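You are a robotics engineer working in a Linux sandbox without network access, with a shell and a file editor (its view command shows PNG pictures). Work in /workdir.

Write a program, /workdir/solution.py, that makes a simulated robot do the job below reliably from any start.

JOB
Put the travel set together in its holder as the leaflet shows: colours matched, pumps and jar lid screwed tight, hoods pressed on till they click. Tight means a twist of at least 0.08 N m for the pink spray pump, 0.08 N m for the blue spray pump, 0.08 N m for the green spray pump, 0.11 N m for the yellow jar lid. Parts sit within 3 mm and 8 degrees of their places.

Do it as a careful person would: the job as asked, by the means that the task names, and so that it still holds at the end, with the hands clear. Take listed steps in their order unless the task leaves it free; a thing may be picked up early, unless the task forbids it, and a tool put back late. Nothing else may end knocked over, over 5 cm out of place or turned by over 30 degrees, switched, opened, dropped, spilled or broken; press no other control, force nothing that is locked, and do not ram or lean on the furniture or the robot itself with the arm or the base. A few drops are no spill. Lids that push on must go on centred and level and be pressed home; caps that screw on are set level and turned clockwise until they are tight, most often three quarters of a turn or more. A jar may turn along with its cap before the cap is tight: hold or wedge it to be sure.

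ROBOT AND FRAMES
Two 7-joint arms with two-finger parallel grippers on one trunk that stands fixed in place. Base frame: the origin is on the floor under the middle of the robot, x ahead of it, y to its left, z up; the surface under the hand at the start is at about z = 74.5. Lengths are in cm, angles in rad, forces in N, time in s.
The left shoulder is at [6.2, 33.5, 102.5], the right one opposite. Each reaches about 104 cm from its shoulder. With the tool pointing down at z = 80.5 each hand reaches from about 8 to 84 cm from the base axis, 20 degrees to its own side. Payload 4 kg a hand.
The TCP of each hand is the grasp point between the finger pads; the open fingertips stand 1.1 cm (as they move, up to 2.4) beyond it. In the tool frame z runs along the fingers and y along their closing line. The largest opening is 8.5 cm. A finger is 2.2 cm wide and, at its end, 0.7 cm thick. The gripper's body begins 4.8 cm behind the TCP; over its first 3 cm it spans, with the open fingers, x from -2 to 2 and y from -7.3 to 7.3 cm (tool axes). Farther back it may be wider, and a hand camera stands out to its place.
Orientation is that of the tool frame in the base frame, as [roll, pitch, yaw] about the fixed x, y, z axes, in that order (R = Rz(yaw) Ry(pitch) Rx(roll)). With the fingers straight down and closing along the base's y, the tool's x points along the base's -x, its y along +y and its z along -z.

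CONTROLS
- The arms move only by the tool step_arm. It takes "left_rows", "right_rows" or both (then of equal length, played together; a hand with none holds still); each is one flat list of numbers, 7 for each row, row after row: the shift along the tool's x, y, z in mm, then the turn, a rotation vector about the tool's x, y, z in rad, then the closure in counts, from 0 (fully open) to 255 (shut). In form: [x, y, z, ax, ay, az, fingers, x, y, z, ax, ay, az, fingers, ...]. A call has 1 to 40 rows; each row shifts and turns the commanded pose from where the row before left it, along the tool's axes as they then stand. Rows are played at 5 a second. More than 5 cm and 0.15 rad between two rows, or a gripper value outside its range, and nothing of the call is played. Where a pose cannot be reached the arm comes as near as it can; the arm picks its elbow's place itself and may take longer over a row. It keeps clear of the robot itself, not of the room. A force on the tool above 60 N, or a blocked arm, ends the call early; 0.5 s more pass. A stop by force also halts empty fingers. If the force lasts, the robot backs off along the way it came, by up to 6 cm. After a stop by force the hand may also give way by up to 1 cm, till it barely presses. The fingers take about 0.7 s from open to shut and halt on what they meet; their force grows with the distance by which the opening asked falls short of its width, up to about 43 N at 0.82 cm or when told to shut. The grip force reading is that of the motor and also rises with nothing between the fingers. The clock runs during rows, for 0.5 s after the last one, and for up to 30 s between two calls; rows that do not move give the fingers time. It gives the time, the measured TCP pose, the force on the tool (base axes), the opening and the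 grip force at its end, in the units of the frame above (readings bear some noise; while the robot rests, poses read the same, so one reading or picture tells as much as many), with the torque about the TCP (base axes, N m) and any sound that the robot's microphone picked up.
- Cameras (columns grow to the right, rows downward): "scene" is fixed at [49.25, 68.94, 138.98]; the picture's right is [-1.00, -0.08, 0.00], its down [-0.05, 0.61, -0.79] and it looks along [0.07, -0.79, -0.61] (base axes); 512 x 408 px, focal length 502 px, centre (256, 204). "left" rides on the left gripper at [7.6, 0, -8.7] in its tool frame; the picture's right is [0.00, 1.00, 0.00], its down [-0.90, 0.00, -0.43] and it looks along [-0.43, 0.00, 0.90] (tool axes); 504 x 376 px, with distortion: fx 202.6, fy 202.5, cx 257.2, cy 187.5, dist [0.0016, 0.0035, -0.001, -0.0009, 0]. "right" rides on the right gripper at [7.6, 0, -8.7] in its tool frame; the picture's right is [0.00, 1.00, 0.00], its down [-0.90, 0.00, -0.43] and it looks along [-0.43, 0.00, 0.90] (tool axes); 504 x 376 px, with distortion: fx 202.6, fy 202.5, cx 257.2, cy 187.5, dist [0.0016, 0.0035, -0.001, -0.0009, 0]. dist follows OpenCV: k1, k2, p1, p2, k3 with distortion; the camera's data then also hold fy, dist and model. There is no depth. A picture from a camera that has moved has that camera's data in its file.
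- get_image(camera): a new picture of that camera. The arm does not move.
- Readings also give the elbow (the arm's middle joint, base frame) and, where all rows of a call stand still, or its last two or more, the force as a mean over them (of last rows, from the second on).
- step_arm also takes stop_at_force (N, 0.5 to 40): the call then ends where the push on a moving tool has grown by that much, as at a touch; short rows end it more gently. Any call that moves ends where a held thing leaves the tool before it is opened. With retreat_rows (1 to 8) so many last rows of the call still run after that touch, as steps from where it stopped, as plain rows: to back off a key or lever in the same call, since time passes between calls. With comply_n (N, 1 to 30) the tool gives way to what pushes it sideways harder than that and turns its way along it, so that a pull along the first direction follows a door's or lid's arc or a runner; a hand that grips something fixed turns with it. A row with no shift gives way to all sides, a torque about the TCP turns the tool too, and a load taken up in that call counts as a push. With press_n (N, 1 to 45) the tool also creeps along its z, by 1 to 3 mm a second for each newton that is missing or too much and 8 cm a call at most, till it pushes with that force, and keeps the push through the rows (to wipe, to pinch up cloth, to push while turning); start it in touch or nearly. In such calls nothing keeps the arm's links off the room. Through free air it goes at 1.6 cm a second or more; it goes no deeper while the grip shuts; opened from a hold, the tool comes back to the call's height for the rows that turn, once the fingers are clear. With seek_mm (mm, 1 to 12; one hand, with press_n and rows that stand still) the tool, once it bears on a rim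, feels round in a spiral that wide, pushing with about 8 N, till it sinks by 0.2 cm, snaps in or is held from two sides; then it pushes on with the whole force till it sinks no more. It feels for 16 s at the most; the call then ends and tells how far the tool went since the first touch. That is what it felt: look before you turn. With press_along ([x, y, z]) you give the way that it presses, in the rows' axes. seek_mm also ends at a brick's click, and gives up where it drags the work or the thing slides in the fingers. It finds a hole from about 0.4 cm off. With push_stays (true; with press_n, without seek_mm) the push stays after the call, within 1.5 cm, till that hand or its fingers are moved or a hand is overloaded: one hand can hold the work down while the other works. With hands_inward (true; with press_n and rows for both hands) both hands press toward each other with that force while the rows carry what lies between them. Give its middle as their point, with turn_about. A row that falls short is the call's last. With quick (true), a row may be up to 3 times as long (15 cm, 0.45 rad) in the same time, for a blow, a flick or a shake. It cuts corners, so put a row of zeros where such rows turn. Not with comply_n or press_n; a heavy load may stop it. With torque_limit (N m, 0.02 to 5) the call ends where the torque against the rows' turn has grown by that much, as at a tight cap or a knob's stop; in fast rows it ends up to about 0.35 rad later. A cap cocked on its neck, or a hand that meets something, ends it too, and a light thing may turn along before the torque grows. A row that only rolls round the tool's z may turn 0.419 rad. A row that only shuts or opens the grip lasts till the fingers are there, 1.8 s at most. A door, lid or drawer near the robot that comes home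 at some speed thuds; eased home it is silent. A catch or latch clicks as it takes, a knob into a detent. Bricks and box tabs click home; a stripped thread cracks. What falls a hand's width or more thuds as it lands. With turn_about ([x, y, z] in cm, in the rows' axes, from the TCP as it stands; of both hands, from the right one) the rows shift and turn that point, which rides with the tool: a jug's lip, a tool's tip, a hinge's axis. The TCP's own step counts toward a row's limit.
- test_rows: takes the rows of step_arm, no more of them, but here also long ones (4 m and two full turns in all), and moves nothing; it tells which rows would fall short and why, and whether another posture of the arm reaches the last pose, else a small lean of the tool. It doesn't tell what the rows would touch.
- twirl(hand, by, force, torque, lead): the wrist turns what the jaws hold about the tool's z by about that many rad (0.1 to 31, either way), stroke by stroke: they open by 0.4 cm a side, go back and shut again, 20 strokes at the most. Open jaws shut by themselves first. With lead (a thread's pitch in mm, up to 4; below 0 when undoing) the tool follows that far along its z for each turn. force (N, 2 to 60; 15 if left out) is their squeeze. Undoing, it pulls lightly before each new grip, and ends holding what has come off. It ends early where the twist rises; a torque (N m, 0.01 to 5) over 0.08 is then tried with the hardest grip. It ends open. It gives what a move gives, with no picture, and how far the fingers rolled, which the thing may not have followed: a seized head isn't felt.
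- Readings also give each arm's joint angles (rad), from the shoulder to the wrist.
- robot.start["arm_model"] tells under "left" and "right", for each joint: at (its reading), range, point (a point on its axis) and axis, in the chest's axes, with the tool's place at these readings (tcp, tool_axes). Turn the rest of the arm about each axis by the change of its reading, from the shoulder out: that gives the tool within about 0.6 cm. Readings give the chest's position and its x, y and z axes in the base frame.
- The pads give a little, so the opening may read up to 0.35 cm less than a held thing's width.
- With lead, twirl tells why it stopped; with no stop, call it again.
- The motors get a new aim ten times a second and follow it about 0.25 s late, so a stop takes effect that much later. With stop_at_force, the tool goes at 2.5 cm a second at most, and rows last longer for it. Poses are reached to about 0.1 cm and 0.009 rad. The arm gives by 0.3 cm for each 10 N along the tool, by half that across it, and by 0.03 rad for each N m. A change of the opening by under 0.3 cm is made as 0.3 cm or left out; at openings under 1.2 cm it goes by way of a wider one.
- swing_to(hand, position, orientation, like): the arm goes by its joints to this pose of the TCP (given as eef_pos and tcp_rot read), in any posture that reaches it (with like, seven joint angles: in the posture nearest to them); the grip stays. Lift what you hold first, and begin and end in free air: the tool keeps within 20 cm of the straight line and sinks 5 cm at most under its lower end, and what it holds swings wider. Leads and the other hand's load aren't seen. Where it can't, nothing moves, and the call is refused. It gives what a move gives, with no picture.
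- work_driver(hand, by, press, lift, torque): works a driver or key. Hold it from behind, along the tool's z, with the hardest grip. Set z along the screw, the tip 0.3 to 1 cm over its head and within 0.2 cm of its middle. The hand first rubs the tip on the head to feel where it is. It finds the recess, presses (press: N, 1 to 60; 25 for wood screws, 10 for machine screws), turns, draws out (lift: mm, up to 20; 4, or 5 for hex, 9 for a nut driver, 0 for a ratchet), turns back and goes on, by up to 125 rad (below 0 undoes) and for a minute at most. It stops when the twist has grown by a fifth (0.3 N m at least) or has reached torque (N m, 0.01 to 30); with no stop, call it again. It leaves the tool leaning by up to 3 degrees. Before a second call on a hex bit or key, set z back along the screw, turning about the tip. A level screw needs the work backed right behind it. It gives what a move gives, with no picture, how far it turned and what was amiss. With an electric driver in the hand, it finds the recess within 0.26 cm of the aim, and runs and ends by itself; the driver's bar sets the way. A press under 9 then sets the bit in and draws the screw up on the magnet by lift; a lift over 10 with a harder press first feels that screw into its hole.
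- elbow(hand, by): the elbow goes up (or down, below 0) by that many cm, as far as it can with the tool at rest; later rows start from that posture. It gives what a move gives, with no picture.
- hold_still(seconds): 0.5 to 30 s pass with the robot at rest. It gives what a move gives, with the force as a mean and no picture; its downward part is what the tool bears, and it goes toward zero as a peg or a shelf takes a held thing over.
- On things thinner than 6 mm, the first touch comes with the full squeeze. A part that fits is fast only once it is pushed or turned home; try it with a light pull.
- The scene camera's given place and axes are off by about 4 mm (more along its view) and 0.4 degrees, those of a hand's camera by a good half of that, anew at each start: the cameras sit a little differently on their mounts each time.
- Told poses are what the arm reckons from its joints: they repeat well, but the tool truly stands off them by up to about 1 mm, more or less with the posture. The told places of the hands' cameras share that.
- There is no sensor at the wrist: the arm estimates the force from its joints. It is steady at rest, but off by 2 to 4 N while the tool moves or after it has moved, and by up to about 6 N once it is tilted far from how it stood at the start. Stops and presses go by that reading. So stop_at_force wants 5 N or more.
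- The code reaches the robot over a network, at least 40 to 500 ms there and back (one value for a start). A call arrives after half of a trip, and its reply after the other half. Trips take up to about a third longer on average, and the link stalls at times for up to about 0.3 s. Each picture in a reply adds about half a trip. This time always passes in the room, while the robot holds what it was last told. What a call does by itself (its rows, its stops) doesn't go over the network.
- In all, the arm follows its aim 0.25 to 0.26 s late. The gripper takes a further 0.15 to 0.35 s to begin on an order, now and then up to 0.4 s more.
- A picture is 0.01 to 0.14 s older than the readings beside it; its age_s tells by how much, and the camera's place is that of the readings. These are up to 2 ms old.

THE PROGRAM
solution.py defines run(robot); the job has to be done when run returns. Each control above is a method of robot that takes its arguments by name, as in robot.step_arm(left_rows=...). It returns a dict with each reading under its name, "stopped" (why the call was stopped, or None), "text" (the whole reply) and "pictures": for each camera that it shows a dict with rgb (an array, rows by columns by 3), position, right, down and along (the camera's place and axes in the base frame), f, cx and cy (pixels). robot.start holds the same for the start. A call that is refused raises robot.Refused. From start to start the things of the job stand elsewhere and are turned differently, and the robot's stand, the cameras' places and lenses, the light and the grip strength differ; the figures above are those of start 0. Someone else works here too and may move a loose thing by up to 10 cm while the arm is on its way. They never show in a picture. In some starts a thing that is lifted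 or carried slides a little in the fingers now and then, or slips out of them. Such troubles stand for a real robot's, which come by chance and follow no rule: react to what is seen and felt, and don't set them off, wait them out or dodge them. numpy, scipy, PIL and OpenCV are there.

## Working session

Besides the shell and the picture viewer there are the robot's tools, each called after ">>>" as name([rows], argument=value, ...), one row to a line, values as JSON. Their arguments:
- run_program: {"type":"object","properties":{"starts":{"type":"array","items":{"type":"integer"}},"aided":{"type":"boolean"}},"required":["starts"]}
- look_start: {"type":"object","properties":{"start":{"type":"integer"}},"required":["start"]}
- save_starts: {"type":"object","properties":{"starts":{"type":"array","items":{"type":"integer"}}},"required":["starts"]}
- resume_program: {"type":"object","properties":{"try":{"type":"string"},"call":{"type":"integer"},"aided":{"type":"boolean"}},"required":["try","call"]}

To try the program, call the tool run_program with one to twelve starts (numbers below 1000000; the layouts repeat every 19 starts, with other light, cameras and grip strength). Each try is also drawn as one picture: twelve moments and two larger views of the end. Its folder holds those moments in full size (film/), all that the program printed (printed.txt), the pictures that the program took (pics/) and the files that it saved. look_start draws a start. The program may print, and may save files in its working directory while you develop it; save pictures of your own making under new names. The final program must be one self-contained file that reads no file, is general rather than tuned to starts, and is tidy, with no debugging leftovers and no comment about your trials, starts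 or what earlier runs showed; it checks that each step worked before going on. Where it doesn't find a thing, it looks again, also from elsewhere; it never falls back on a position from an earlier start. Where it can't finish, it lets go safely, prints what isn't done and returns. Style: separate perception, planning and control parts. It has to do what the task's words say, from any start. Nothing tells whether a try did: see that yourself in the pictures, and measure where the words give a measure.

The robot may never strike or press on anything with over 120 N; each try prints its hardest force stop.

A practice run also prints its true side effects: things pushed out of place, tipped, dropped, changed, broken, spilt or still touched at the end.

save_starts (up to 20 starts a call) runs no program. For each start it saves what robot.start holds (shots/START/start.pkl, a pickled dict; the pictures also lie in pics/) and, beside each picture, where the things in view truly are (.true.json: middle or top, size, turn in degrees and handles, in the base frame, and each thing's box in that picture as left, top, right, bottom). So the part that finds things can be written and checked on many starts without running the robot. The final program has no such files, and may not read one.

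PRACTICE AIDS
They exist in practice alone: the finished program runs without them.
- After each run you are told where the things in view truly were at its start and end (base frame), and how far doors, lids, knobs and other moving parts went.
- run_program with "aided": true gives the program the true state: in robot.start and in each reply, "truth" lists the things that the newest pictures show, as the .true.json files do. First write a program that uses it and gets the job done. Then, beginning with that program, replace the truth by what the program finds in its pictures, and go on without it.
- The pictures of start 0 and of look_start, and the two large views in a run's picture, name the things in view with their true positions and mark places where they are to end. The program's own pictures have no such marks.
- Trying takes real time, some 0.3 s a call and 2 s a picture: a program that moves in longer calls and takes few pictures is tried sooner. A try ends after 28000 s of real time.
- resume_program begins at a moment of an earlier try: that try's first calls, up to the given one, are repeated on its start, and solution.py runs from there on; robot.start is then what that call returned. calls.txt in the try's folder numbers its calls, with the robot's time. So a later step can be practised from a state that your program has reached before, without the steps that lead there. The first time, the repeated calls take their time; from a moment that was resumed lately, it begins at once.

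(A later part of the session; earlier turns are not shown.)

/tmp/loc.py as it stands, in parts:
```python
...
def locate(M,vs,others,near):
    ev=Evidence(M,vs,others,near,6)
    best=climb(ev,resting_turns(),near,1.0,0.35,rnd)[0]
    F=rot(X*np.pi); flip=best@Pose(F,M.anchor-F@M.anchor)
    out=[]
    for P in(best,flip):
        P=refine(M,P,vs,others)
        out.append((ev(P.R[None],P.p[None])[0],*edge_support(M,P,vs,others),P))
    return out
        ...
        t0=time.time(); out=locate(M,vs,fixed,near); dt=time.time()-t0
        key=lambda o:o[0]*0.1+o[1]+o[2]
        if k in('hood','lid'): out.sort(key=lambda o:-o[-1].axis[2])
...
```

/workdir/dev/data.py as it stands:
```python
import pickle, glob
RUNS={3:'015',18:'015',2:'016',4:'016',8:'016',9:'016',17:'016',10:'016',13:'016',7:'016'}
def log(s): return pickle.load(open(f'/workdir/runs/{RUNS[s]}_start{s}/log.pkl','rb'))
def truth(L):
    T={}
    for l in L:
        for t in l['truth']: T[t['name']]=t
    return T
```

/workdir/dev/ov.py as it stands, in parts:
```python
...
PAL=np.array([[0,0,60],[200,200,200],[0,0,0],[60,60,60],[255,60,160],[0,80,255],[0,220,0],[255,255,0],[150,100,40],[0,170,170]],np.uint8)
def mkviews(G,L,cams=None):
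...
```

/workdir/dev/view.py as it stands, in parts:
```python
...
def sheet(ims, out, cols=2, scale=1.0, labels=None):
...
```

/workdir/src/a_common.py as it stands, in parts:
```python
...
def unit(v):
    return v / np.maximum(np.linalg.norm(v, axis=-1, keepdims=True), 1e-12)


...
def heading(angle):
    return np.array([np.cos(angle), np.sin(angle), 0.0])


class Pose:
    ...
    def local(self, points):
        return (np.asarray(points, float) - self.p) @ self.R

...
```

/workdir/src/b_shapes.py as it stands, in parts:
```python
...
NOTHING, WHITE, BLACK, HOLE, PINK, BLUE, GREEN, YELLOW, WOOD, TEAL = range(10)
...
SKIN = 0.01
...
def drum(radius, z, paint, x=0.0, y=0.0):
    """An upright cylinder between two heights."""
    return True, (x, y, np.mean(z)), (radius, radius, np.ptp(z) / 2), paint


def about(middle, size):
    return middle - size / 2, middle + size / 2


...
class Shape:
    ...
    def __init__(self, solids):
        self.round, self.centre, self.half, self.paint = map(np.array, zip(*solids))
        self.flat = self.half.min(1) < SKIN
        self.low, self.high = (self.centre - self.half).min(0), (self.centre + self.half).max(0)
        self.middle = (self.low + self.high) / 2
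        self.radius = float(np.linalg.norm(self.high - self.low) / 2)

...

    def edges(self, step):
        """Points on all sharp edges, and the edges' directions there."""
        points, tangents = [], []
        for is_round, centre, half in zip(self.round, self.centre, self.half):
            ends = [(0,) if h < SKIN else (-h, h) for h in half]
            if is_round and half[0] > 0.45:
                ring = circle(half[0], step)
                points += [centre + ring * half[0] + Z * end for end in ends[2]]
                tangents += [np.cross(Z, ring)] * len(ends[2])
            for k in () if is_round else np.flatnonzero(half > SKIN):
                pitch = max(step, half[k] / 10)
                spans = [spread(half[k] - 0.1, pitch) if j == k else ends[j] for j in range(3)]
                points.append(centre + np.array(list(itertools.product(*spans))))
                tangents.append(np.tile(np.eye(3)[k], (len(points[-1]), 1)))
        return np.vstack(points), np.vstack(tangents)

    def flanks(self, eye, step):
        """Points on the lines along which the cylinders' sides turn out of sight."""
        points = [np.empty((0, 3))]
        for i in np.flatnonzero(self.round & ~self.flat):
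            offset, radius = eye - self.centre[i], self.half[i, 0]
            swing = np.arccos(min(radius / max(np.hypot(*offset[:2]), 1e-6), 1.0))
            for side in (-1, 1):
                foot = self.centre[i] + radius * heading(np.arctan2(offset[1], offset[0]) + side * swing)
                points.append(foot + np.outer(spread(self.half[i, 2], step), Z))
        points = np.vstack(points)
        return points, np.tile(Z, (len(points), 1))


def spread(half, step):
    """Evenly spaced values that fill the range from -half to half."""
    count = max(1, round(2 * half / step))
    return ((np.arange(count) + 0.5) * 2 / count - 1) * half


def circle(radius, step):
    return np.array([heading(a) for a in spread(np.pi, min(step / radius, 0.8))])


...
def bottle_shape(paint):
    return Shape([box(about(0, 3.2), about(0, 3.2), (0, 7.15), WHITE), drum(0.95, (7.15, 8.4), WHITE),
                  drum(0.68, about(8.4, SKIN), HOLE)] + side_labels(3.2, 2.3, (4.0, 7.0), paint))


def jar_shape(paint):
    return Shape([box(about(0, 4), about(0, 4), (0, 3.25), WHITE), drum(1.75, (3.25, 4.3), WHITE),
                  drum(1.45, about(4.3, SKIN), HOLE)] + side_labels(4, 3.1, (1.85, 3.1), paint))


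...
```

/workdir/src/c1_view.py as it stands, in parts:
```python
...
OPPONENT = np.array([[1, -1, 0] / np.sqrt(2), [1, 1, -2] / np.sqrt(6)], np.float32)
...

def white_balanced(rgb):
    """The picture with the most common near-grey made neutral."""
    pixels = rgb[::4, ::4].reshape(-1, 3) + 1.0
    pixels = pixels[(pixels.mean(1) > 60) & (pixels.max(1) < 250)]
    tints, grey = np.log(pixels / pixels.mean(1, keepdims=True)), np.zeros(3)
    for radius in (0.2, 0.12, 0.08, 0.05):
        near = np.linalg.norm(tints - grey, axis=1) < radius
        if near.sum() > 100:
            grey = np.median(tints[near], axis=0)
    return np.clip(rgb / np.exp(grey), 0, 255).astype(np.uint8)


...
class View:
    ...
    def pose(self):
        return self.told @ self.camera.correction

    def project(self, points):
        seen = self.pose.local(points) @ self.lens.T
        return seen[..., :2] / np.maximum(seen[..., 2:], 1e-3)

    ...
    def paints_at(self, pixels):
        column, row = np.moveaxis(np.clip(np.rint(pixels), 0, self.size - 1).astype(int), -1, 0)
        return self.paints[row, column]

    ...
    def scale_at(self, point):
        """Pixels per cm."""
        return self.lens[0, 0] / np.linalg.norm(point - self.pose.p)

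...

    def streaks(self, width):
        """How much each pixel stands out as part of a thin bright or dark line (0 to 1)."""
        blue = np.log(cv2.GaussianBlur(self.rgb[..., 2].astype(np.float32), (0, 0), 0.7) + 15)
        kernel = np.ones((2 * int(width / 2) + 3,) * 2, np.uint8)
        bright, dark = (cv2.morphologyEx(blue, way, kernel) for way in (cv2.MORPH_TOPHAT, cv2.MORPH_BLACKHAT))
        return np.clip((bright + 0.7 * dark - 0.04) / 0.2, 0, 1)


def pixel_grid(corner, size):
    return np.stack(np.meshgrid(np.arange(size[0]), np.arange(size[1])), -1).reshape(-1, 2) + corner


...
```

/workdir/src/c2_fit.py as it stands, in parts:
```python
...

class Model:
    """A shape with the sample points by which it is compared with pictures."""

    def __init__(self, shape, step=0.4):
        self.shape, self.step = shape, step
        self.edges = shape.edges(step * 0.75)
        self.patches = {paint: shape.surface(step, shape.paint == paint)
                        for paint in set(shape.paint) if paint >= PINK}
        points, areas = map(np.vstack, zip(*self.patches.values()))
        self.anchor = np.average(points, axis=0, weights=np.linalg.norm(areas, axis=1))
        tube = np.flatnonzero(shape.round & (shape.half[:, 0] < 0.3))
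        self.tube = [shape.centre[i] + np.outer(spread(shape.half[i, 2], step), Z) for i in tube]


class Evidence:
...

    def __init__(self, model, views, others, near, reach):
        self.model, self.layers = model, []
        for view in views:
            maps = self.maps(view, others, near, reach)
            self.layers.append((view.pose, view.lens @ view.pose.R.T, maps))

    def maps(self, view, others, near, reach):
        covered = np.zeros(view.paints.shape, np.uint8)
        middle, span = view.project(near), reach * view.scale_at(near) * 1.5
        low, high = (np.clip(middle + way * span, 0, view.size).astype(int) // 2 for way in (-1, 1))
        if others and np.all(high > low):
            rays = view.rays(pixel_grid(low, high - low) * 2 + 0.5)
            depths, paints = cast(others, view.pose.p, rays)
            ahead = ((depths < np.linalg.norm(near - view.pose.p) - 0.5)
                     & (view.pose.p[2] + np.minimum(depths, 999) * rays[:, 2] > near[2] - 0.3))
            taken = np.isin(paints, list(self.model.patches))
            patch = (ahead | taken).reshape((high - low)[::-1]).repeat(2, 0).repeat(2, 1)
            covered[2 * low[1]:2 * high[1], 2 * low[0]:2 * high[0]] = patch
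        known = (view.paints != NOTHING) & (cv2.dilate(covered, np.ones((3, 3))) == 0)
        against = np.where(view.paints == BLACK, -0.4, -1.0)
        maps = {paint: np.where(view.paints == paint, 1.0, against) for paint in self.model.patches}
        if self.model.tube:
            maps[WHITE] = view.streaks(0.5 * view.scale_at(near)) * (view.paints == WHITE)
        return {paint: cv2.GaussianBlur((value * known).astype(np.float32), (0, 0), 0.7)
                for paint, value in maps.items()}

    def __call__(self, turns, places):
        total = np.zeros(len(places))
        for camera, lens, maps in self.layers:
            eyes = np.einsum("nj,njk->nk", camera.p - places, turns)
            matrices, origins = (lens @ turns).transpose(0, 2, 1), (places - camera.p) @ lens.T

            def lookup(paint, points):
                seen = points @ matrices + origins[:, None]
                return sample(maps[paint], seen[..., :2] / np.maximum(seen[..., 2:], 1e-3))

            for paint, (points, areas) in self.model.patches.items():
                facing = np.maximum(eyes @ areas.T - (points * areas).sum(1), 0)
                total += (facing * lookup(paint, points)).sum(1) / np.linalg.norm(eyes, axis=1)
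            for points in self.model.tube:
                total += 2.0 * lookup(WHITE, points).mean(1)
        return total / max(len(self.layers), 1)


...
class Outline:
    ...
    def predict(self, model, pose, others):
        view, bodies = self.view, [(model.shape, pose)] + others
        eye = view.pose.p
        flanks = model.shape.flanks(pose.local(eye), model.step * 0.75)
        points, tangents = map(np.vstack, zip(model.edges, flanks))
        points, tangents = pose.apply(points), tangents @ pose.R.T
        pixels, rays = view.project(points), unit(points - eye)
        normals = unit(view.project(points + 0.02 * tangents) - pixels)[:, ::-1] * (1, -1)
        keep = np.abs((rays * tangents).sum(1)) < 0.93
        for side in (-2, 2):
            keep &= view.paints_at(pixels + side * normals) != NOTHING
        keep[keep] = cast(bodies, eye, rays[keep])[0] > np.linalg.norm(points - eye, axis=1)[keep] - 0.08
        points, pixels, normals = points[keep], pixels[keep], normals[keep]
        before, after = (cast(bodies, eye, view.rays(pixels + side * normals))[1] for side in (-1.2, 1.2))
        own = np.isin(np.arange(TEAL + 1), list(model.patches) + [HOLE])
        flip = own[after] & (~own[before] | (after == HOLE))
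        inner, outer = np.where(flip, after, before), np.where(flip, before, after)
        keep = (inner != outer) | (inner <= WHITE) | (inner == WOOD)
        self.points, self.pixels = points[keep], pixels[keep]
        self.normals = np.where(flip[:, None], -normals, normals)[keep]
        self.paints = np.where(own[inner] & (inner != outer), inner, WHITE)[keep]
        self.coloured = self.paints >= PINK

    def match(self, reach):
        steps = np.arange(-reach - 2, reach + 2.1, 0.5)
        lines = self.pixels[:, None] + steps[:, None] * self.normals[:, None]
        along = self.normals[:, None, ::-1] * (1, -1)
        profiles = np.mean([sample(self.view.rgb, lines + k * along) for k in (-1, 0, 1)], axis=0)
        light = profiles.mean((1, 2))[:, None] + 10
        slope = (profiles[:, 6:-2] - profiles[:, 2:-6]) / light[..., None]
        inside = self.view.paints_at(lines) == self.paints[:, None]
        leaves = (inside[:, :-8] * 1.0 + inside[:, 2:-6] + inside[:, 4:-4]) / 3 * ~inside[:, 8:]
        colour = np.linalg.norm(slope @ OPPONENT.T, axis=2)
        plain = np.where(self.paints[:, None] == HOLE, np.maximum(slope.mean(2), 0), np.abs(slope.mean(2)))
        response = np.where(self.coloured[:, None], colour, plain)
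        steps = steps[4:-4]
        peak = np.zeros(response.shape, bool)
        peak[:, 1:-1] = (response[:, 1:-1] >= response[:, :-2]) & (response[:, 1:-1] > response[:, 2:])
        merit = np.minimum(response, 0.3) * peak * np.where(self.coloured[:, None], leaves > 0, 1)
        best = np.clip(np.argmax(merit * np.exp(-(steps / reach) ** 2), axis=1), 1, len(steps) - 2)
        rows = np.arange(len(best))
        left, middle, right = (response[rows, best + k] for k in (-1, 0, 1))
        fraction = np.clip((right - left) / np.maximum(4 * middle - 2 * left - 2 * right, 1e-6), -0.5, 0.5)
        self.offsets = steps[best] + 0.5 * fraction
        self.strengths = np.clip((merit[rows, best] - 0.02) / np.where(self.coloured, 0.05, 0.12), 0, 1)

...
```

```bash
cd /workdir && python3 - <<'E'
p='/workdir/src/b_shapes.py'; s=open(p).read()
s=s.replace("(0, 7.15), WHITE), drum(0.95, (7.15, 8.4), WHITE)","(0, 7.1), WHITE), drum(0.9, (7.1, 8.4), WHITE)").replace("drum(0.68, about(8.4","drum(0.63, about(8.4")
s=s.replace("(0, 3.25), WHITE), drum(1.75, (3.25, 4.3)","(0, 3.2), WHITE), drum(1.73, (3.2, 4.3)").replace("drum(1.45, about(4.3","drum(1.41, about(4.3")
open(p,'w').write(s)
p='/workdir/src/c1_view.py'; s=open(p).read()
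a=s.index('    def streaks'); b=s.index('def pixel_grid')
s=s[:a]+'''    def standing_out(self, way, width):
        """By what factor (as a logarithm) pixels differ from what lies around a feature that wide."""
        blue = np.log(cv2.GaussianBlur(self.rgb[..., 2].astype(np.float32), (0, 0), 0.7) + 15)
        return cv2.morphologyEx(blue, way, np.ones((2 * int(width / 2) + 3,) * 2, np.uint8))

    def streaks(self, width):
        """How much each pixel looks like part of a thin white tube (0 to 1)."""
        bright, dark = (self.standing_out(way, width) for way in (cv2.MORPH_TOPHAT, cv2.MORPH_BLACKHAT))
        return np.clip((bright + 0.7 * dark - 0.04) / 0.2, 0, 1) * (self.paints == WHITE)

    def hollows(self, width):
        """How much each pixel looks like part of a dark opening (-1 to 1)."""
        return np.clip((self.standing_out(cv2.MORPH_BLACKHAT, 1.2 * width) - 0.35) / 0.3, -1, 1)


'''+s[b:]
open(p,'w').write(s)
p='/workdir/src/c2_fit.py'; s=open(p).read()
s=s.replace('''                        for paint in set(shape.paint) if paint >= PINK}
        points, areas = map(np.vstack, zip(*self.patches.values()))
''','''                        for paint in sorted(set(shape.paint)) if paint >= HOLE}
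        self.colours = [paint for paint in self.patches if paint != HOLE]
        points, areas = map(np.vstack, zip(*(self.patches[paint] for paint in self.colours)))
''')
s=s.replace('''        tube = np.flatnonzero''','''        self.opening = 2 * shape.half[shape.paint == HOLE, 0].max(initial=0)
        tube = np.flatnonzero''')
s=s.replace('''    def __init__(self, model, views, others, near, reach):
        self.model, self.layers = model, []''','''    def __init__(self, model, views, others, near, reach, floor=-np.inf):
        self.model, self.floor, self.layers = model, floor, []''')
s=s.replace("taken = np.isin(paints, list(self.model.patches))","taken = np.isin(paints, list(self.model.patches))")
a=s.index("        against = np.where"); b=s.index("        return {paint: cv2.Gauss")
s=s[:a]+'''        maps = {}
        for paint in self.model.colours:
            alike = (view.paints == BLACK) | ({paint, WOOD} == {YELLOW, WOOD}) & (view.paints == WOOD)
            maps[paint] = np.where(view.paints == paint, 1.0, np.where(alike, -0.3, -1.0))
        if self.model.opening:
            maps[HOLE] = view.hollows(self.model.opening * view.scale_at(near))
        if self.model.tube:
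            maps[WHITE] = view.streaks(0.5 * view.scale_at(near))
'''+s[b:]
s=s.replace('''                facing = np.maximum(eyes @ areas.T - (points * areas).sum(1), 0)
                total += (facing * lookup(paint, points)).sum(1) / np.linalg.norm(eyes, axis=1)
''','''                facing = (eyes @ areas.T - (points * areas).sum(1)) / np.linalg.norm(eyes, axis=1)[:, None]
                facing = np.maximum(facing - GRAZING * np.linalg.norm(areas, axis=1), 0)
                total += (facing * lookup(paint, points)).sum(1)
''')
s=s.replace('''        return total / max(len(self.layers), 1)
''','''        sunk = self.floor - 0.2 - (turns[:, 2] @ self.model.edges[0][::3].T).min(1) - places[:, 2]
        return total / max(len(self.layers), 1) - 2 * np.maximum(sunk, 0)
''')
s=s.replace("class Model:","GRAZING = 0.25\n\n\nclass Model:")
s=s.replace("np.isin(np.arange(TEAL + 1), list(model.patches) + [HOLE])","np.isin(np.arange(TEAL + 1), list(model.patches))")
s=s.replace('''        points, tangents = map(np.vstack, zip(model.edges, flanks))
''','''        points, tangents, faces = map(np.vstack, zip(model.edges, flanks + (0 * flanks[0],)))
        open_to_view = np.abs((unit(pose.local(eye) - points) * faces).sum(1)) >= GRAZING * faces.sum(1)
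''')
s=s.replace("keep = np.abs((rays * tangents).sum(1)) < 0.93","keep = open_to_view & (np.abs((rays * tangents).sum(1)) < 0.93)")
open(p,'w').write(s)
p='/workdir/src/b_shapes.py'; s=open(p).read()
a=s.index("    def edges"); b=s.index("    def flanks")
s=s[:a]+'''    def edges(self, step):
        """Points on all sharp edges, the edges' directions, and for flat solids their normal."""
        lines = []
        for is_round, centre, half in zip(self.round, self.centre, self.half):
            ends, normal = [(0,) if h < SKIN else (-h, h) for h in half], 1.0 * (half < SKIN)
            if is_round and half[0] > 0.45:
                ring = circle(half[0], step)
                lines += [(centre + ring * half[0] + Z * end, np.cross(Z, ring), normal) for end in ends[2]]
            for k in () if is_round else np.flatnonzero(half > SKIN):
                pitch = max(step, half[k] / 10)
                spans = [spread(half[k] - 0.1, pitch) if j == k else ends[j] for j in range(3)]
                lines.append((centre + np.array(list(itertools.product(*spans))), np.eye(3)[k], normal))
        return tuple(map(np.vstack, zip(*(np.broadcast_arrays(*line) for line in lines))))

'''+s[b:]
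open(p,'w').write(s)
E
sed -i 's/ev=Evidence(M,vs,others,near,6)/ev=Evidence(M,vs,others,near,6,74.5)/; s/key=lambda o:o\[0\]\*0.1+o\[1\]+o\[2\]/key=lambda o:o[0]*0.1+o[1]+2*o[2]/' /tmp/loc.py
python3 /tmp/loc.py > tmp/o.txt; grep -E "bottle|jar" tmp/o.txt | sort -k3,3 -s | cut -c1-110
```

```text
3 pink   bottle [ 0.22 -0.27 -0.16] tilt 0 0 [  1.01   0.77   0.53 217.  ] [2.17 0.8  0.16] 0.2
3 blue   bottle [-0.07 -0.51 -0.37] tilt 0 0 [  1.26   0.72   0.53 149.  ] [2.23 0.77 0.18] 0.2
18 pink   bottle [-0.68 -1.24  0.09] tilt 0 0 [  1.47   0.71   0.67 159.  ] [2.57 0.71 0.24] 0.2
18 blue   bottle [-0.27 -2.07  0.82] tilt 90 90 [  3.86   0.84   0.56 220.  ] [3.54 0.86 0.23] 0.2
2 pink   bottle [ 0.08 -0.7  -0.11] tilt 88 90 [  3.49   0.8    0.6  240.  ] [3.6  0.85 0.27] 0.2
2 blue   bottle [-0.21 -0.97 -0.07] tilt 0 0 [  1.14   0.67   0.61 180.  ] [1.9  0.69 0.2 ] 0.2
4 pink   bottle [-0.02  0.72 -0.46] tilt 1 0 [  1.39   0.71   0.58 179.  ] [2.41 0.71 0.27] 0.2
4 blue   bottle [-0.41  0.37 -0.02] tilt 0 0 [  0.94   0.74   0.66 182.  ] [1.79 0.75 0.28] 0.2
8 pink   bottle [-0.23 -0.59 -0.16] tilt 89 90 [  3.86   0.85   0.61 229.  ] [3.65 0.88 0.21] 0.2
8 blue   bottle [-0.04  0.94 -0.41] tilt 89 90 [  3.7   0.8   0.6 227. ] [3.44 0.78 0.19] 0.2
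9 pink   bottle [1.02 0.29 0.33] tilt 1 0 [  0.85   0.73   0.59 217.  ] [1.8  0.75 0.21] 0.2
9 blue   bottle [0.95 0.24 0.31] tilt 89 90 [  3.53   0.8    0.59 220.  ] [3.34 0.81 0.22] 0.2
17 pink   bottle [ 0.05 -0.08  0.03] tilt 0 0 [  1.13   0.82   0.55 183.  ] [2.38 0.84 0.24] 0.2
17 blue   bottle [-0.43 -0.9   0.01] tilt 0 0 [  1.1    0.58   0.6  158.  ] [1.9  0.67 0.26] 0.2
10 pink   bottle [0.29 0.72 0.2 ] tilt 1 0 [  0.88   0.48   0.6  214.  ] [1.25 0.49 0.26] 0.2
10 blue   bottle [ 0.3   1.09 -0.31] tilt 1 0 [  0.82   0.53   0.48 166.  ] [1.22 0.39 0.3 ] 0.2
13 pink   bottle [-0.1   0.46 -0.38] tilt 1 0 [  1.49   0.77   0.64 145.  ] [2.61 0.86 0.3 ] 0.2
13 blue   bottle [-0.56  1.04 -0.47] tilt 1 0 [  0.86   0.68   0.64 180.  ] [1.57 0.75 0.31] 0.2
7 pink   bottle [ 0.1  -0.34 -0.51] tilt 0 0 [  1.23   0.81   0.6  217.  ] [2.57 0.85 0.22] 0.2
7 blue   bottle [ 0.16 -0.23 -0.69] tilt 0 0 [  1.1    0.87   0.62 166.  ] [2.08 0.88 0.28] 0.2
3 green  bottle [-0.53 -0.73  0.11] tilt 0 0 [  0.54   0.57   0.65 175.  ] [0.77 0.6  0.23] 0.2
18 green  bottle [-0.81 -1.16  0.06] tilt 1 0 [  0.91   0.63   0.62 213.  ] [1.64 0.65 0.23] 0.2
2 green  bottle [ 0.59 -0.89 -0.17] tilt 0 0 [  1.23   0.79   0.63 178.  ] [2.31 0.84 0.23] 0.2
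4 green  bottle [-0.57 -0.42  0.44] tilt 89 90 [  3.78   0.91   0.63 201.  ] [3.54 0.94 0.26] 0.2
8 green  bottle [-0.34  0.75 -0.97] tilt 1 0 [  1.15   0.86   0.57 174.  ] [2.26 0.87 0.2 ] 0.2
9 green  bottle [ 0.13 -0.91  0.15] tilt 90 90 [  2.51   0.74   0.65 229.  ] [1.87 0.78 0.19] 0.2
17 green  bottle [ 2.05  6.09 21.97] tilt 160 0 [ 0.96  0.33  0.28 95.  ] [0.58 0.26 0.33] 0.2
10 green  bottle [-0.45 -1.35 -4.58] tilt 11 0 [  0.77   0.22   0.37 176.  ] [0.82 0.32 0.22] 0.2
13 green  bottle [-1.34 -0.18 -1.74] tilt 2 0 [  0.19   0.29   0.63 179.  ] [-0.26  0.21  0.29] 0.2
7 green  bottle [-3.91 -0.78 -5.24] tilt 12 0 [  0.9    0.34   0.35 141.  ] [1.04 0.29 0.25] 0.2
3 yellow jar    [-0.69 -0.77 -0.11] tilt 12 12 [  2.28   0.49   0.71 135.  ] [0.44 0.49 0.24] 0.2
18 yellow jar    [-0.4  -1.71  1.2 ] tilt 0 0 [  2.36   0.25   0.69 150.  ] [-0.1   0.2   0.29] 0.2
2 yellow jar    [ 0.1  -0.87  0.9 ] tilt 0 0 [  2.54   0.64   0.77 170.  ] [0.32 0.65 0.24] 0.2
4 yellow jar    [-0.65 -0.01  0.97] tilt 0 0 [  2.43   0.44   0.83 175.  ] [0.1  0.51 0.27] 0.2
8 yellow jar    [-0.91  0.64  0.73] tilt 1 0 [  2.59   0.57   0.73 171.  ] [0.32 0.59 0.3 ] 0.2
9 yellow jar    [1.37 0.03 1.1 ] tilt 1 0 [  2.42   0.52   0.69 125.  ] [0.12 0.54 0.3 ] 0.2
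17 yellow jar    [-0.58 -0.14  0.12] tilt 15 15 [  2.71   0.61   0.71 112.  ] [0.58 0.63 0.29] 0.2
10 yellow jar    [-1.21  1.01  1.29] tilt 2 0 [  2.38   0.22   0.69 160.  ] [-0.13  0.21  0.33] 0.2
13 yellow jar    [-0.8   0.43  0.71] tilt 16 16 [  2.62   0.54   0.76 176.  ] [0.28 0.54 0.28] 0.2
7 yellow jar    [0.21 0.12 0.91] tilt 10 10 [  2.47   0.31   0.74 174.  ] [0.04 0.32 0.28] 0.2
```

```bash
cd /workdir && python3 - <<'E'
p='/workdir/src/c2_fit.py'; s=open(p).read()
s=s.replace('''            matrices, origins''','''            ranges = np.linalg.norm(eyes - self.model.anchor, axis=1, keepdims=True)
            matrices, origins''').replace("/ np.linalg.norm(eyes, axis=1)[:, None]","/ ranges")
open(p,'w').write(s)
E
cat > /tmp/b.py <<'E'
exec(open('/tmp/loc.py').read().split("if __name__")[0])
ims=[]
for s,n in((17,'green travel bottle'),(10,'green travel bottle'),(7,'green travel bottle'),(13,'green travel bottle'),(10,'yellow travel jar'),(18,'yellow travel jar')):
    L=log(s); T=truth(L); V,cams=mkviews(G,[l for l in L if l['tag']==n])
    for v in V:
        x,y=v.project(np.array(T[n]['centre'])).astype(int)
        ims+=[np.clip(v.rgb[y-45:y+55,x-40:x+40]*1.5,0,255).astype(np.uint8),PAL[v.paints[y-45:y+55,x-40:x+40]]]
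sheet(ims,'tmp/a.png',cols=12,scale=1.6)
E
python3 /tmp/b.py
```

```text
(no output)
```

View /workdir/tmp/a.png

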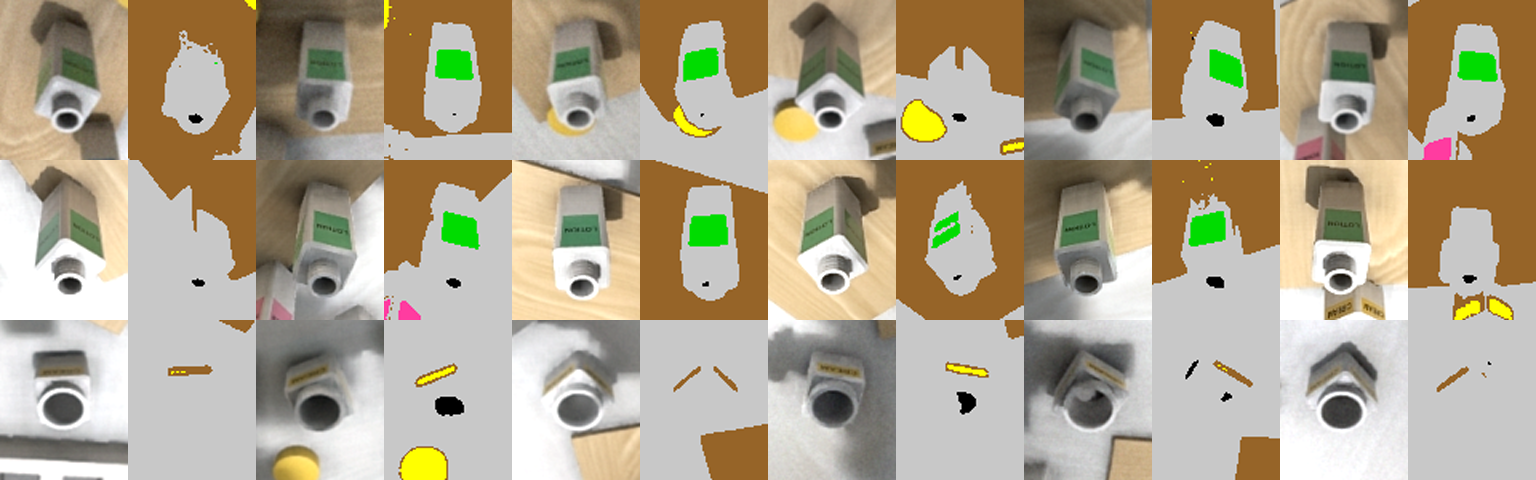

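```bash
cd /workdir && python3 - <<'E'
p='/workdir/src/c1_view.py'; s=open(p).read()
a=s.index('HUES = '); b=s.index('def white_balanced')
s=s[:a]+'''HUES = [(WOOD, 50, 80, 0.15), (YELLOW, 71, 95, 0.33), (YELLOW, 67, 95, 0.46),
        (PINK, -25, 41, 0.14), (GREEN, 103, 192, 0.13), (TEAL, 195, 226, 0.2),
        (BLUE, 226, 260, 0.17)]
TINTS = np.zeros((TEAL + 1, 3))
TINTS[PINK:] = [heading(hue)[:2] @ OPPONENT for hue in np.radians([5, 240, 170, 78, 65, 212])]


'''+s[b:]
open(p,'w').write(s)
p='/workdir/src/c2_fit.py'; s=open(p).read()
a=s.index('        inside = self.view'); b=s.index('        plain = np.where')
s=s[:a]+'''        met, paints = self.view.paints_at(lines), self.paints[:, None]
        inside = (met == paints) | (paints == YELLOW) & (met == WOOD)
        leaves = (inside[:, :-8] | inside[:, 2:-6] | inside[:, 4:-4]) & (met[:, 8:] != paints)
        colour = np.maximum(-(slope * TINTS[paints]).sum(2), 0)
'''+s[b:]
s=s.replace("np.where(self.coloured[:, None], leaves > 0, 1)","(leaves | ~self.coloured[:, None])")
s=s.replace("np.where(self.paints[:, None] == HOLE","np.where(paints == HOLE")
open(p,'w').write(s)
E
python3 /tmp/loc.py > tmp/o.txt; grep -E "green  bottle|jar|lid|pump|hood" tmp/o.txt | sort -k3,3 -s | sed 's/\[ */[/g; s/  */ /g' | cut -c1-110 | paste - - | expand -t 90
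```

```text
3 pink hood [-0.81 -0. -2.61] tilt 84 26 [3. 0.57 0. 132. ] [3. 0.57 0. ] 0.1             3 blue hood [0.01 -0.8 -0.02] tilt 90 90 [3.32 0.84 0. 125. ] [3.32 0.84 0. ] 0.1
18 pink hood [0.26 -1.59 0.24] tilt 83 89 [3.32 0.84 0. 135. ] [3.32 0.84 0. ] 0.1        18 blue hood [-0.4 -0.67 -2.2 ] tilt 2 0 [2.67 0.63 0. 139. ] [2.67 0.63 0. ] 0.1
2 pink hood [-0.1 -1.15 -1.04] tilt 2 0 [2.66 0.81 0. 137. ] [2.66 0.81 0. ] 0.1          2 blue hood [0.53 -1.38 -1.64] tilt 4 0 [1.87 0.81 0. 100. ] [1.87 0.81 0. ] 0.1
4 pink hood [-1.04 0.46 -0.14] tilt 84 90 [3.26 0.83 0. 135. ] [3.26 0.83 0. ] 0.1        4 blue hood [-0.14 0.48 -1.75] tilt 3 0 [2.08 0.86 0. 103. ] [2.08 0.86 0. ] 0.1
8 pink hood [0.19 -0.99 -0.31] tilt 1 0 [2.8 0.92 0. 140. ] [2.8 0.92 0. ] 0.1            8 blue hood [-0.31 -1.28 -1.24] tilt 2 0 [2.91 0.76 0. 141. ] [2.91 0.76 0. ] 0.1
9 pink hood [0.81 1.57 -2.3 ] tilt 1 0 [2.36 0.85 0. 89. ] [2.36 0.85 0. ] 0.1            9 blue hood [0.78 1.32 -2.43] tilt 1 0 [2.51 0.97 0. 98. ] [2.51 0.97 0. ] 0.1
17 pink hood [-0.46 -0.68 -1.49] tilt 3 0 [2.91 0.92 0. 120. ] [2.91 0.92 0. ] 0.1        17 blue hood [10.01 1.14 3.97] tilt 74 0 [3.12 0.25 0. 132. ] [3.12 0.25 0. ] 0.1
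10 pink hood [-0.51 2.6 -4.72] tilt 87 0 [1.28 0.44 0.42 53. ] [1.28 0.44 0.42] 0.1       10 blue hood [0.79 0.45 -2.22] tilt 1 0 [2.35 0.93 0. 101. ] [2.35 0.93 0. ] 0.1
13 pink hood [1.31 1.06 -1.36] tilt 0 0 [2.77 0.86 0. 140. ] [2.77 0.86 0. ] 0.1          13 blue hood [-0.09 0.13 -0.93] tilt 9 0 [2.57 0.69 0. 141. ] [2.59 0.69 0. ] 0.1
7 pink hood [-1.46 0.29 -0.76] tilt 2 0 [2.68 0.89 0. 139. ] [2.68 0.89 0. ] 0.1          7 blue hood [-1.36 0.15 -1.66] tilt 0 0 [2.5 0.89 0. 105. ] [2.5 0.89 0. ] 0.1
3 pink pump [1.51 20.27 -0.59] tilt 92 90 [4.32 0.81 0.85 132. ] [2.7 0.45 0.38] 0.2      3 blue pump [19.74 -11.05 -3.08] tilt 23 90 [2.44 0.34 0.31 127. ] [-0.05 0.41 0.14] 0.2
18 pink pump [21.16 -4.01 4.76] tilt 72 75 [3.12 0.79 0.59 132. ] [2.07 0.46 0.22] 0.2    18 blue pump [-19.8 -1.33 -0.79] tilt 93 90 [4.02 0.73 0.75 130. ] [2.35 0.46 0.12] 0.2
2 pink pump [-20.46 9.48 -2.43] tilt 19 90 [2.24 0.37 0.23 131. ] [-1.15 0.44 0.36] 0.2   2 blue pump [21.34 -3.14 -3.33] tilt 16 90 [2.28 0.39 0.19 116. ] [-1.42 0.45 0.1 ] 0.2
4 pink pump [19.1 1.17 5. ] tilt 72 75 [3.14 0.82 0.55 134. ] [2.43 0.47 0.12] 0.2        4 blue pump [17.21 -10.02 -0.84] tilt 90 90 [3.76 0.74 0.67 132. ] [2.02 0.48 0.17] 0.2
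8 pink pump [19.04 -8.77 -0.34] tilt 23 90 [2.63 0.41 0.33 132. ] [-0. 0.52 0.31] 0.2     8 blue pump [20.9 4.74 -4.2 ] tilt 15 90 [2.88 0.41 0.45 149. ] [-1.72 0.45 0.18] 0.2
9 pink pump [14.13 16.84 -1.31] tilt 89 90 [4.01 0.75 0.83 132. ] [2.3 0.43 0.26] 0.2     9 blue pump [21.53 12.06 -2.65] tilt 97 90 [3.18 0.35 0.52 136. ] [1.81 0.35 0.21] 0.2
17 pink pump [0.2 -21.19 -1.4 ] tilt 92 90 [2.89 0.8 0.84 100. ] [1.53 0.55 0.3 ] 0.2     17 blue pump [-17.34 6.11 -9.66] tilt 119 117 [4.03 0.67 0.73 135. ] [1.97 0.25 0.16] 0.2
10 pink pump [-8.93 -18.78 -1.95] tilt 87 90 [2.56 0.64 0.65 136. ] [1.98 0.48 0.2 ] 0.2  10 blue pump [12.53 18.04 -2.11] tilt 86 90 [3.11 0.71 0.66 143. ] [2.36 0.49 0.36] 0.2
13 pink pump [2.86 20.9 -0.34] tilt 94 90 [4. 0.81 0.74 122. ] [1.68 0.63 0.23] 0.2       13 blue pump [8.58 19.52 -0.49] tilt 94 90 [3.44 0.61 0.74 142. ] [1.48 0.47 0.26] 0.2
7 pink pump [6.86 21.88 -2.95] tilt 14 88 [2.94 0.37 0.24 150. ] [-1.34 0.41 0.21] 0.2    7 blue pump [-4.13 21.07 -2.16] tilt 6 90 [2.8 0.34 0.25 147. ] [-1.45 0.42 0.15] 0.2
3 green bottle [-0.64 -0.59 0.05] tilt 0 0 [1.93 0.75 0.64 175. ] [1.64 0.82 0.24] 0.2    18 green bottle [-0.8 -1.17 0.04] tilt 1 0 [1.56 0.69 0.62 212. ] [1.3 0.76 0.24] 0.2
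2 green bottle [0.59 -0.88 -0.16] tilt 0 0 [1.89 0.79 0.63 178. ] [1.61 0.84 0.23] 0.2    4 green bottle [-0.52 -0.52 0.56] tilt 90 90 [3.9 0.91 0.62 201. ] [3.78 0.94 0.26] 0.2
8 green bottle [-0.31 0.72 -0.98] tilt 1 0 [1.89 0.87 0.57 174. ] [1.57 0.89 0.2 ] 0.2    9 green bottle [0.15 -0.89 0.09] tilt 89 90 [2.4 0.75 0.66 229. ] [2.27 0.82 0.19] 0.2
17 green bottle [0.07 -0.53 0.21] tilt 0 0 [2. 0.74 0.67 148. ] [1.8 0.79 0.3 ] 0.2       10 green bottle [-0.48 0.96 0.34] tilt 0 0 [1.82 0.84 0.61 173. ] [1.52 0.88 0.19] 0.2
13 green bottle [-0.96 0.57 -0.62] tilt 0 0 [2.04 0.62 0.7 178. ] [1.67 0.67 0.26] 0.2    7 green bottle [0.83 0.31 -0.52] tilt 0 0 [1.9 0.64 0.63 181. ] [1.54 0.67 0.23] 0.2
3 green hood [-0.73 0.48 -1.77] tilt 5 0 [2.25 0.89 0.74 104. ] [2.25 0.89 0.74] 0.1      18 green hood [0.53 -0.96 -1.68] tilt 1 0 [2.78 0.88 0. 104. ] [2.78 0.88 0. ] 0.1
2 green hood [0.22 -2.82 -0.11] tilt 80 90 [2.58 0.73 0. 106. ] [2.62 0.73 0. ] 0.1       4 green hood [-0.98 0.46 -1.37] tilt 2 0 [2.72 0.81 0. 140. ] [2.72 0.81 0. ] 0.1
8 green hood [-0.82 -1.37 -1.18] tilt 1 0 [2.71 0.82 0. 141. ] [2.71 0.82 0. ] 0.1        9 green hood [1.47 1.96 -1.07] tilt 88 89 [3.08 0.86 0. 130. ] [3.08 0.86 0. ] 0.1
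17 green hood [-1.41 -1.54 -1.94] tilt 5 0 [2.09 0.86 1. 122. ] [2.1 0.86 1. ] 0.1        10 green hood [0.79 1.08 -0.53] tilt 89 89 [3.24 0.74 0. 124. ] [3.24 0.74 0. ] 0.1
13 green hood [0.92 1.21 -1.25] tilt 2 0 [2.68 0.73 0. 140. ] [2.68 0.73 0. ] 0.1         7 green hood [-1.17 0.99 -1.26] tilt 5 0 [2.77 0.88 0. 119. ] [2.77 0.88 0. ] 0.1
3 green pump [-5.64 18.51 -1.16] tilt 90 90 [2.96 0.71 0.76 138. ] [1.9 0.49 0.18] 0.1    18 green pump [-12.28 15.32 -3.6 ] tilt 81 90 [3.27 0.6 0.72 120. ] [1.92 0.44 0.23] 0.2
2 green pump [6.86 -21.41 -3.6 ] tilt 10 90 [2.71 0.38 0.39 150. ] [-1.64 0.4 0.26] 0.1   4 green pump [-0.97 21.17 -0.51] tilt 93 90 [3.98 0.78 0.75 136. ] [1.63 0.56 0.23] 0.2
8 green pump [-21.33 2.28 -2.67] tilt 80 90 [3.3 0.58 0.58 137. ] [1.74 0.35 0.27] 0.2    9 green pump [16.74 -12.33 0.67] tilt 58 90 [2.16 0.48 0.54 117. ] [1.33 0.39 0.35] 0.2
17 green pump [14.41 11.61 -0.43] tilt 93 90 [2.81 0.6 0.69 135. ] [2.12 0.42 0.19] 0.2   10 green pump [-21.01 -0.33 -1.38] tilt 88 88 [2.56 0.72 0.54 132. ] [1.83 0.35 0.27] 0.2
13 green pump [-17.89 12.44 -3.98] tilt 16 90 [2.2 0.38 0.33 155. ] [-2.01 0.4 0.18] 0.2  7 green pump [-20.9 -2.48 0.18] tilt 93 90 [3.99 0.8 0.76 144. ] [2.37 0.47 0.18] 0.2
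3 yellow jar [-0.67 -0.67 -0.13] tilt 12 12 [2.59 0.85 0.72 136. ] [0.43 0.84 0.23] 0.2   18 yellow jar [-0.54 -1.73 1.13] tilt 0 0 [2.65 0.68 0.7 151. ] [-0.01 0.68 0.26] 0.2
2 yellow jar [0.12 -0.85 0.89] tilt 0 0 [2.92 0.95 0.77 170. ] [0.25 0.88 0.24] 0.2       4 yellow jar [-0.73 0.05 0.95] tilt 0 0 [2.78 0.92 0.83 175. ] [0.06 0.9 0.27] 0.2
8 yellow jar [-0.97 0.61 0.73] tilt 1 0 [2.98 0.93 0.73 171. ] [0.27 0.89 0.29] 0.2       9 yellow jar [1.33 0.05 1.06] tilt 0 0 [2.76 0.87 0.69 125. ] [0.11 0.9 0.29] 0.2
17 yellow jar [-0.6 -0.29 0.11] tilt 15 15 [3.08 0.7 0.7 104. ] [0.51 0.62 0.31] 0.2      10 yellow jar [-1.03 1.01 1.26] tilt 1 0 [2.68 0.8 0.68 160. ] [-0.09 0.83 0.32] 0.2
13 yellow jar [-0.81 0.33 0.71] tilt 16 16 [2.98 0.96 0.76 172. ] [0.27 0.9 0.29] 0.2     7 yellow jar [0.26 -0.03 0.89] tilt 10 10 [2.79 0.86 0.74 173. ] [0.07 0.82 0.28] 0.2
3 yellow lid [0.08 -0.54 0.27] tilt 24 21 [7.19 0.85 0. 164. ] [7.19 0.85 0. ] 0.1        18 yellow lid [-0.82 -1.42 0.37] tilt 21 18 [7.41 0.9 0. 162. ] [7.41 0.9 0. ] 0.1
2 yellow lid [0.27 -0.61 0.47] tilt 22 18 [7.17 0.92 0. 171. ] [7.17 0.92 0. ] 0.1        4 yellow lid [-0.89 -0.15 0.28] tilt 23 20 [7.23 0.95 0. 174. ] [7.23 0.95 0. ] 0.1
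8 yellow lid [-0.43 0.36 -0.49] tilt 2 0 [8.09 0.93 0. 134. ] [8.09 0.93 0. ] 0.1         9 yellow lid [0.39 0.53 0.21] tilt 1 0 [8.04 0.85 0. 159. ] [8.04 0.85 0. ] 0.1
17 yellow lid [-0.42 -0.77 -0.19] tilt 2 0 [8.07 0.87 0. 145. ] [8.07 0.87 0. ] 0.1       10 yellow lid [0.08 1.45 0.62] tilt 1 0 [7.36 0.79 0. 171. ] [7.36 0.79 0. ] 0.2
13 yellow lid [-0.89 1.08 -0.84] tilt 3 0 [8.06 0.88 0. 133. ] [8.06 0.88 0. ] 0.1        7 yellow lid [0.4 0.06 -0.01] tilt 1 0 [7.54 0.94 0. 172. ] [7.54 0.94 0. ] 0.1
```

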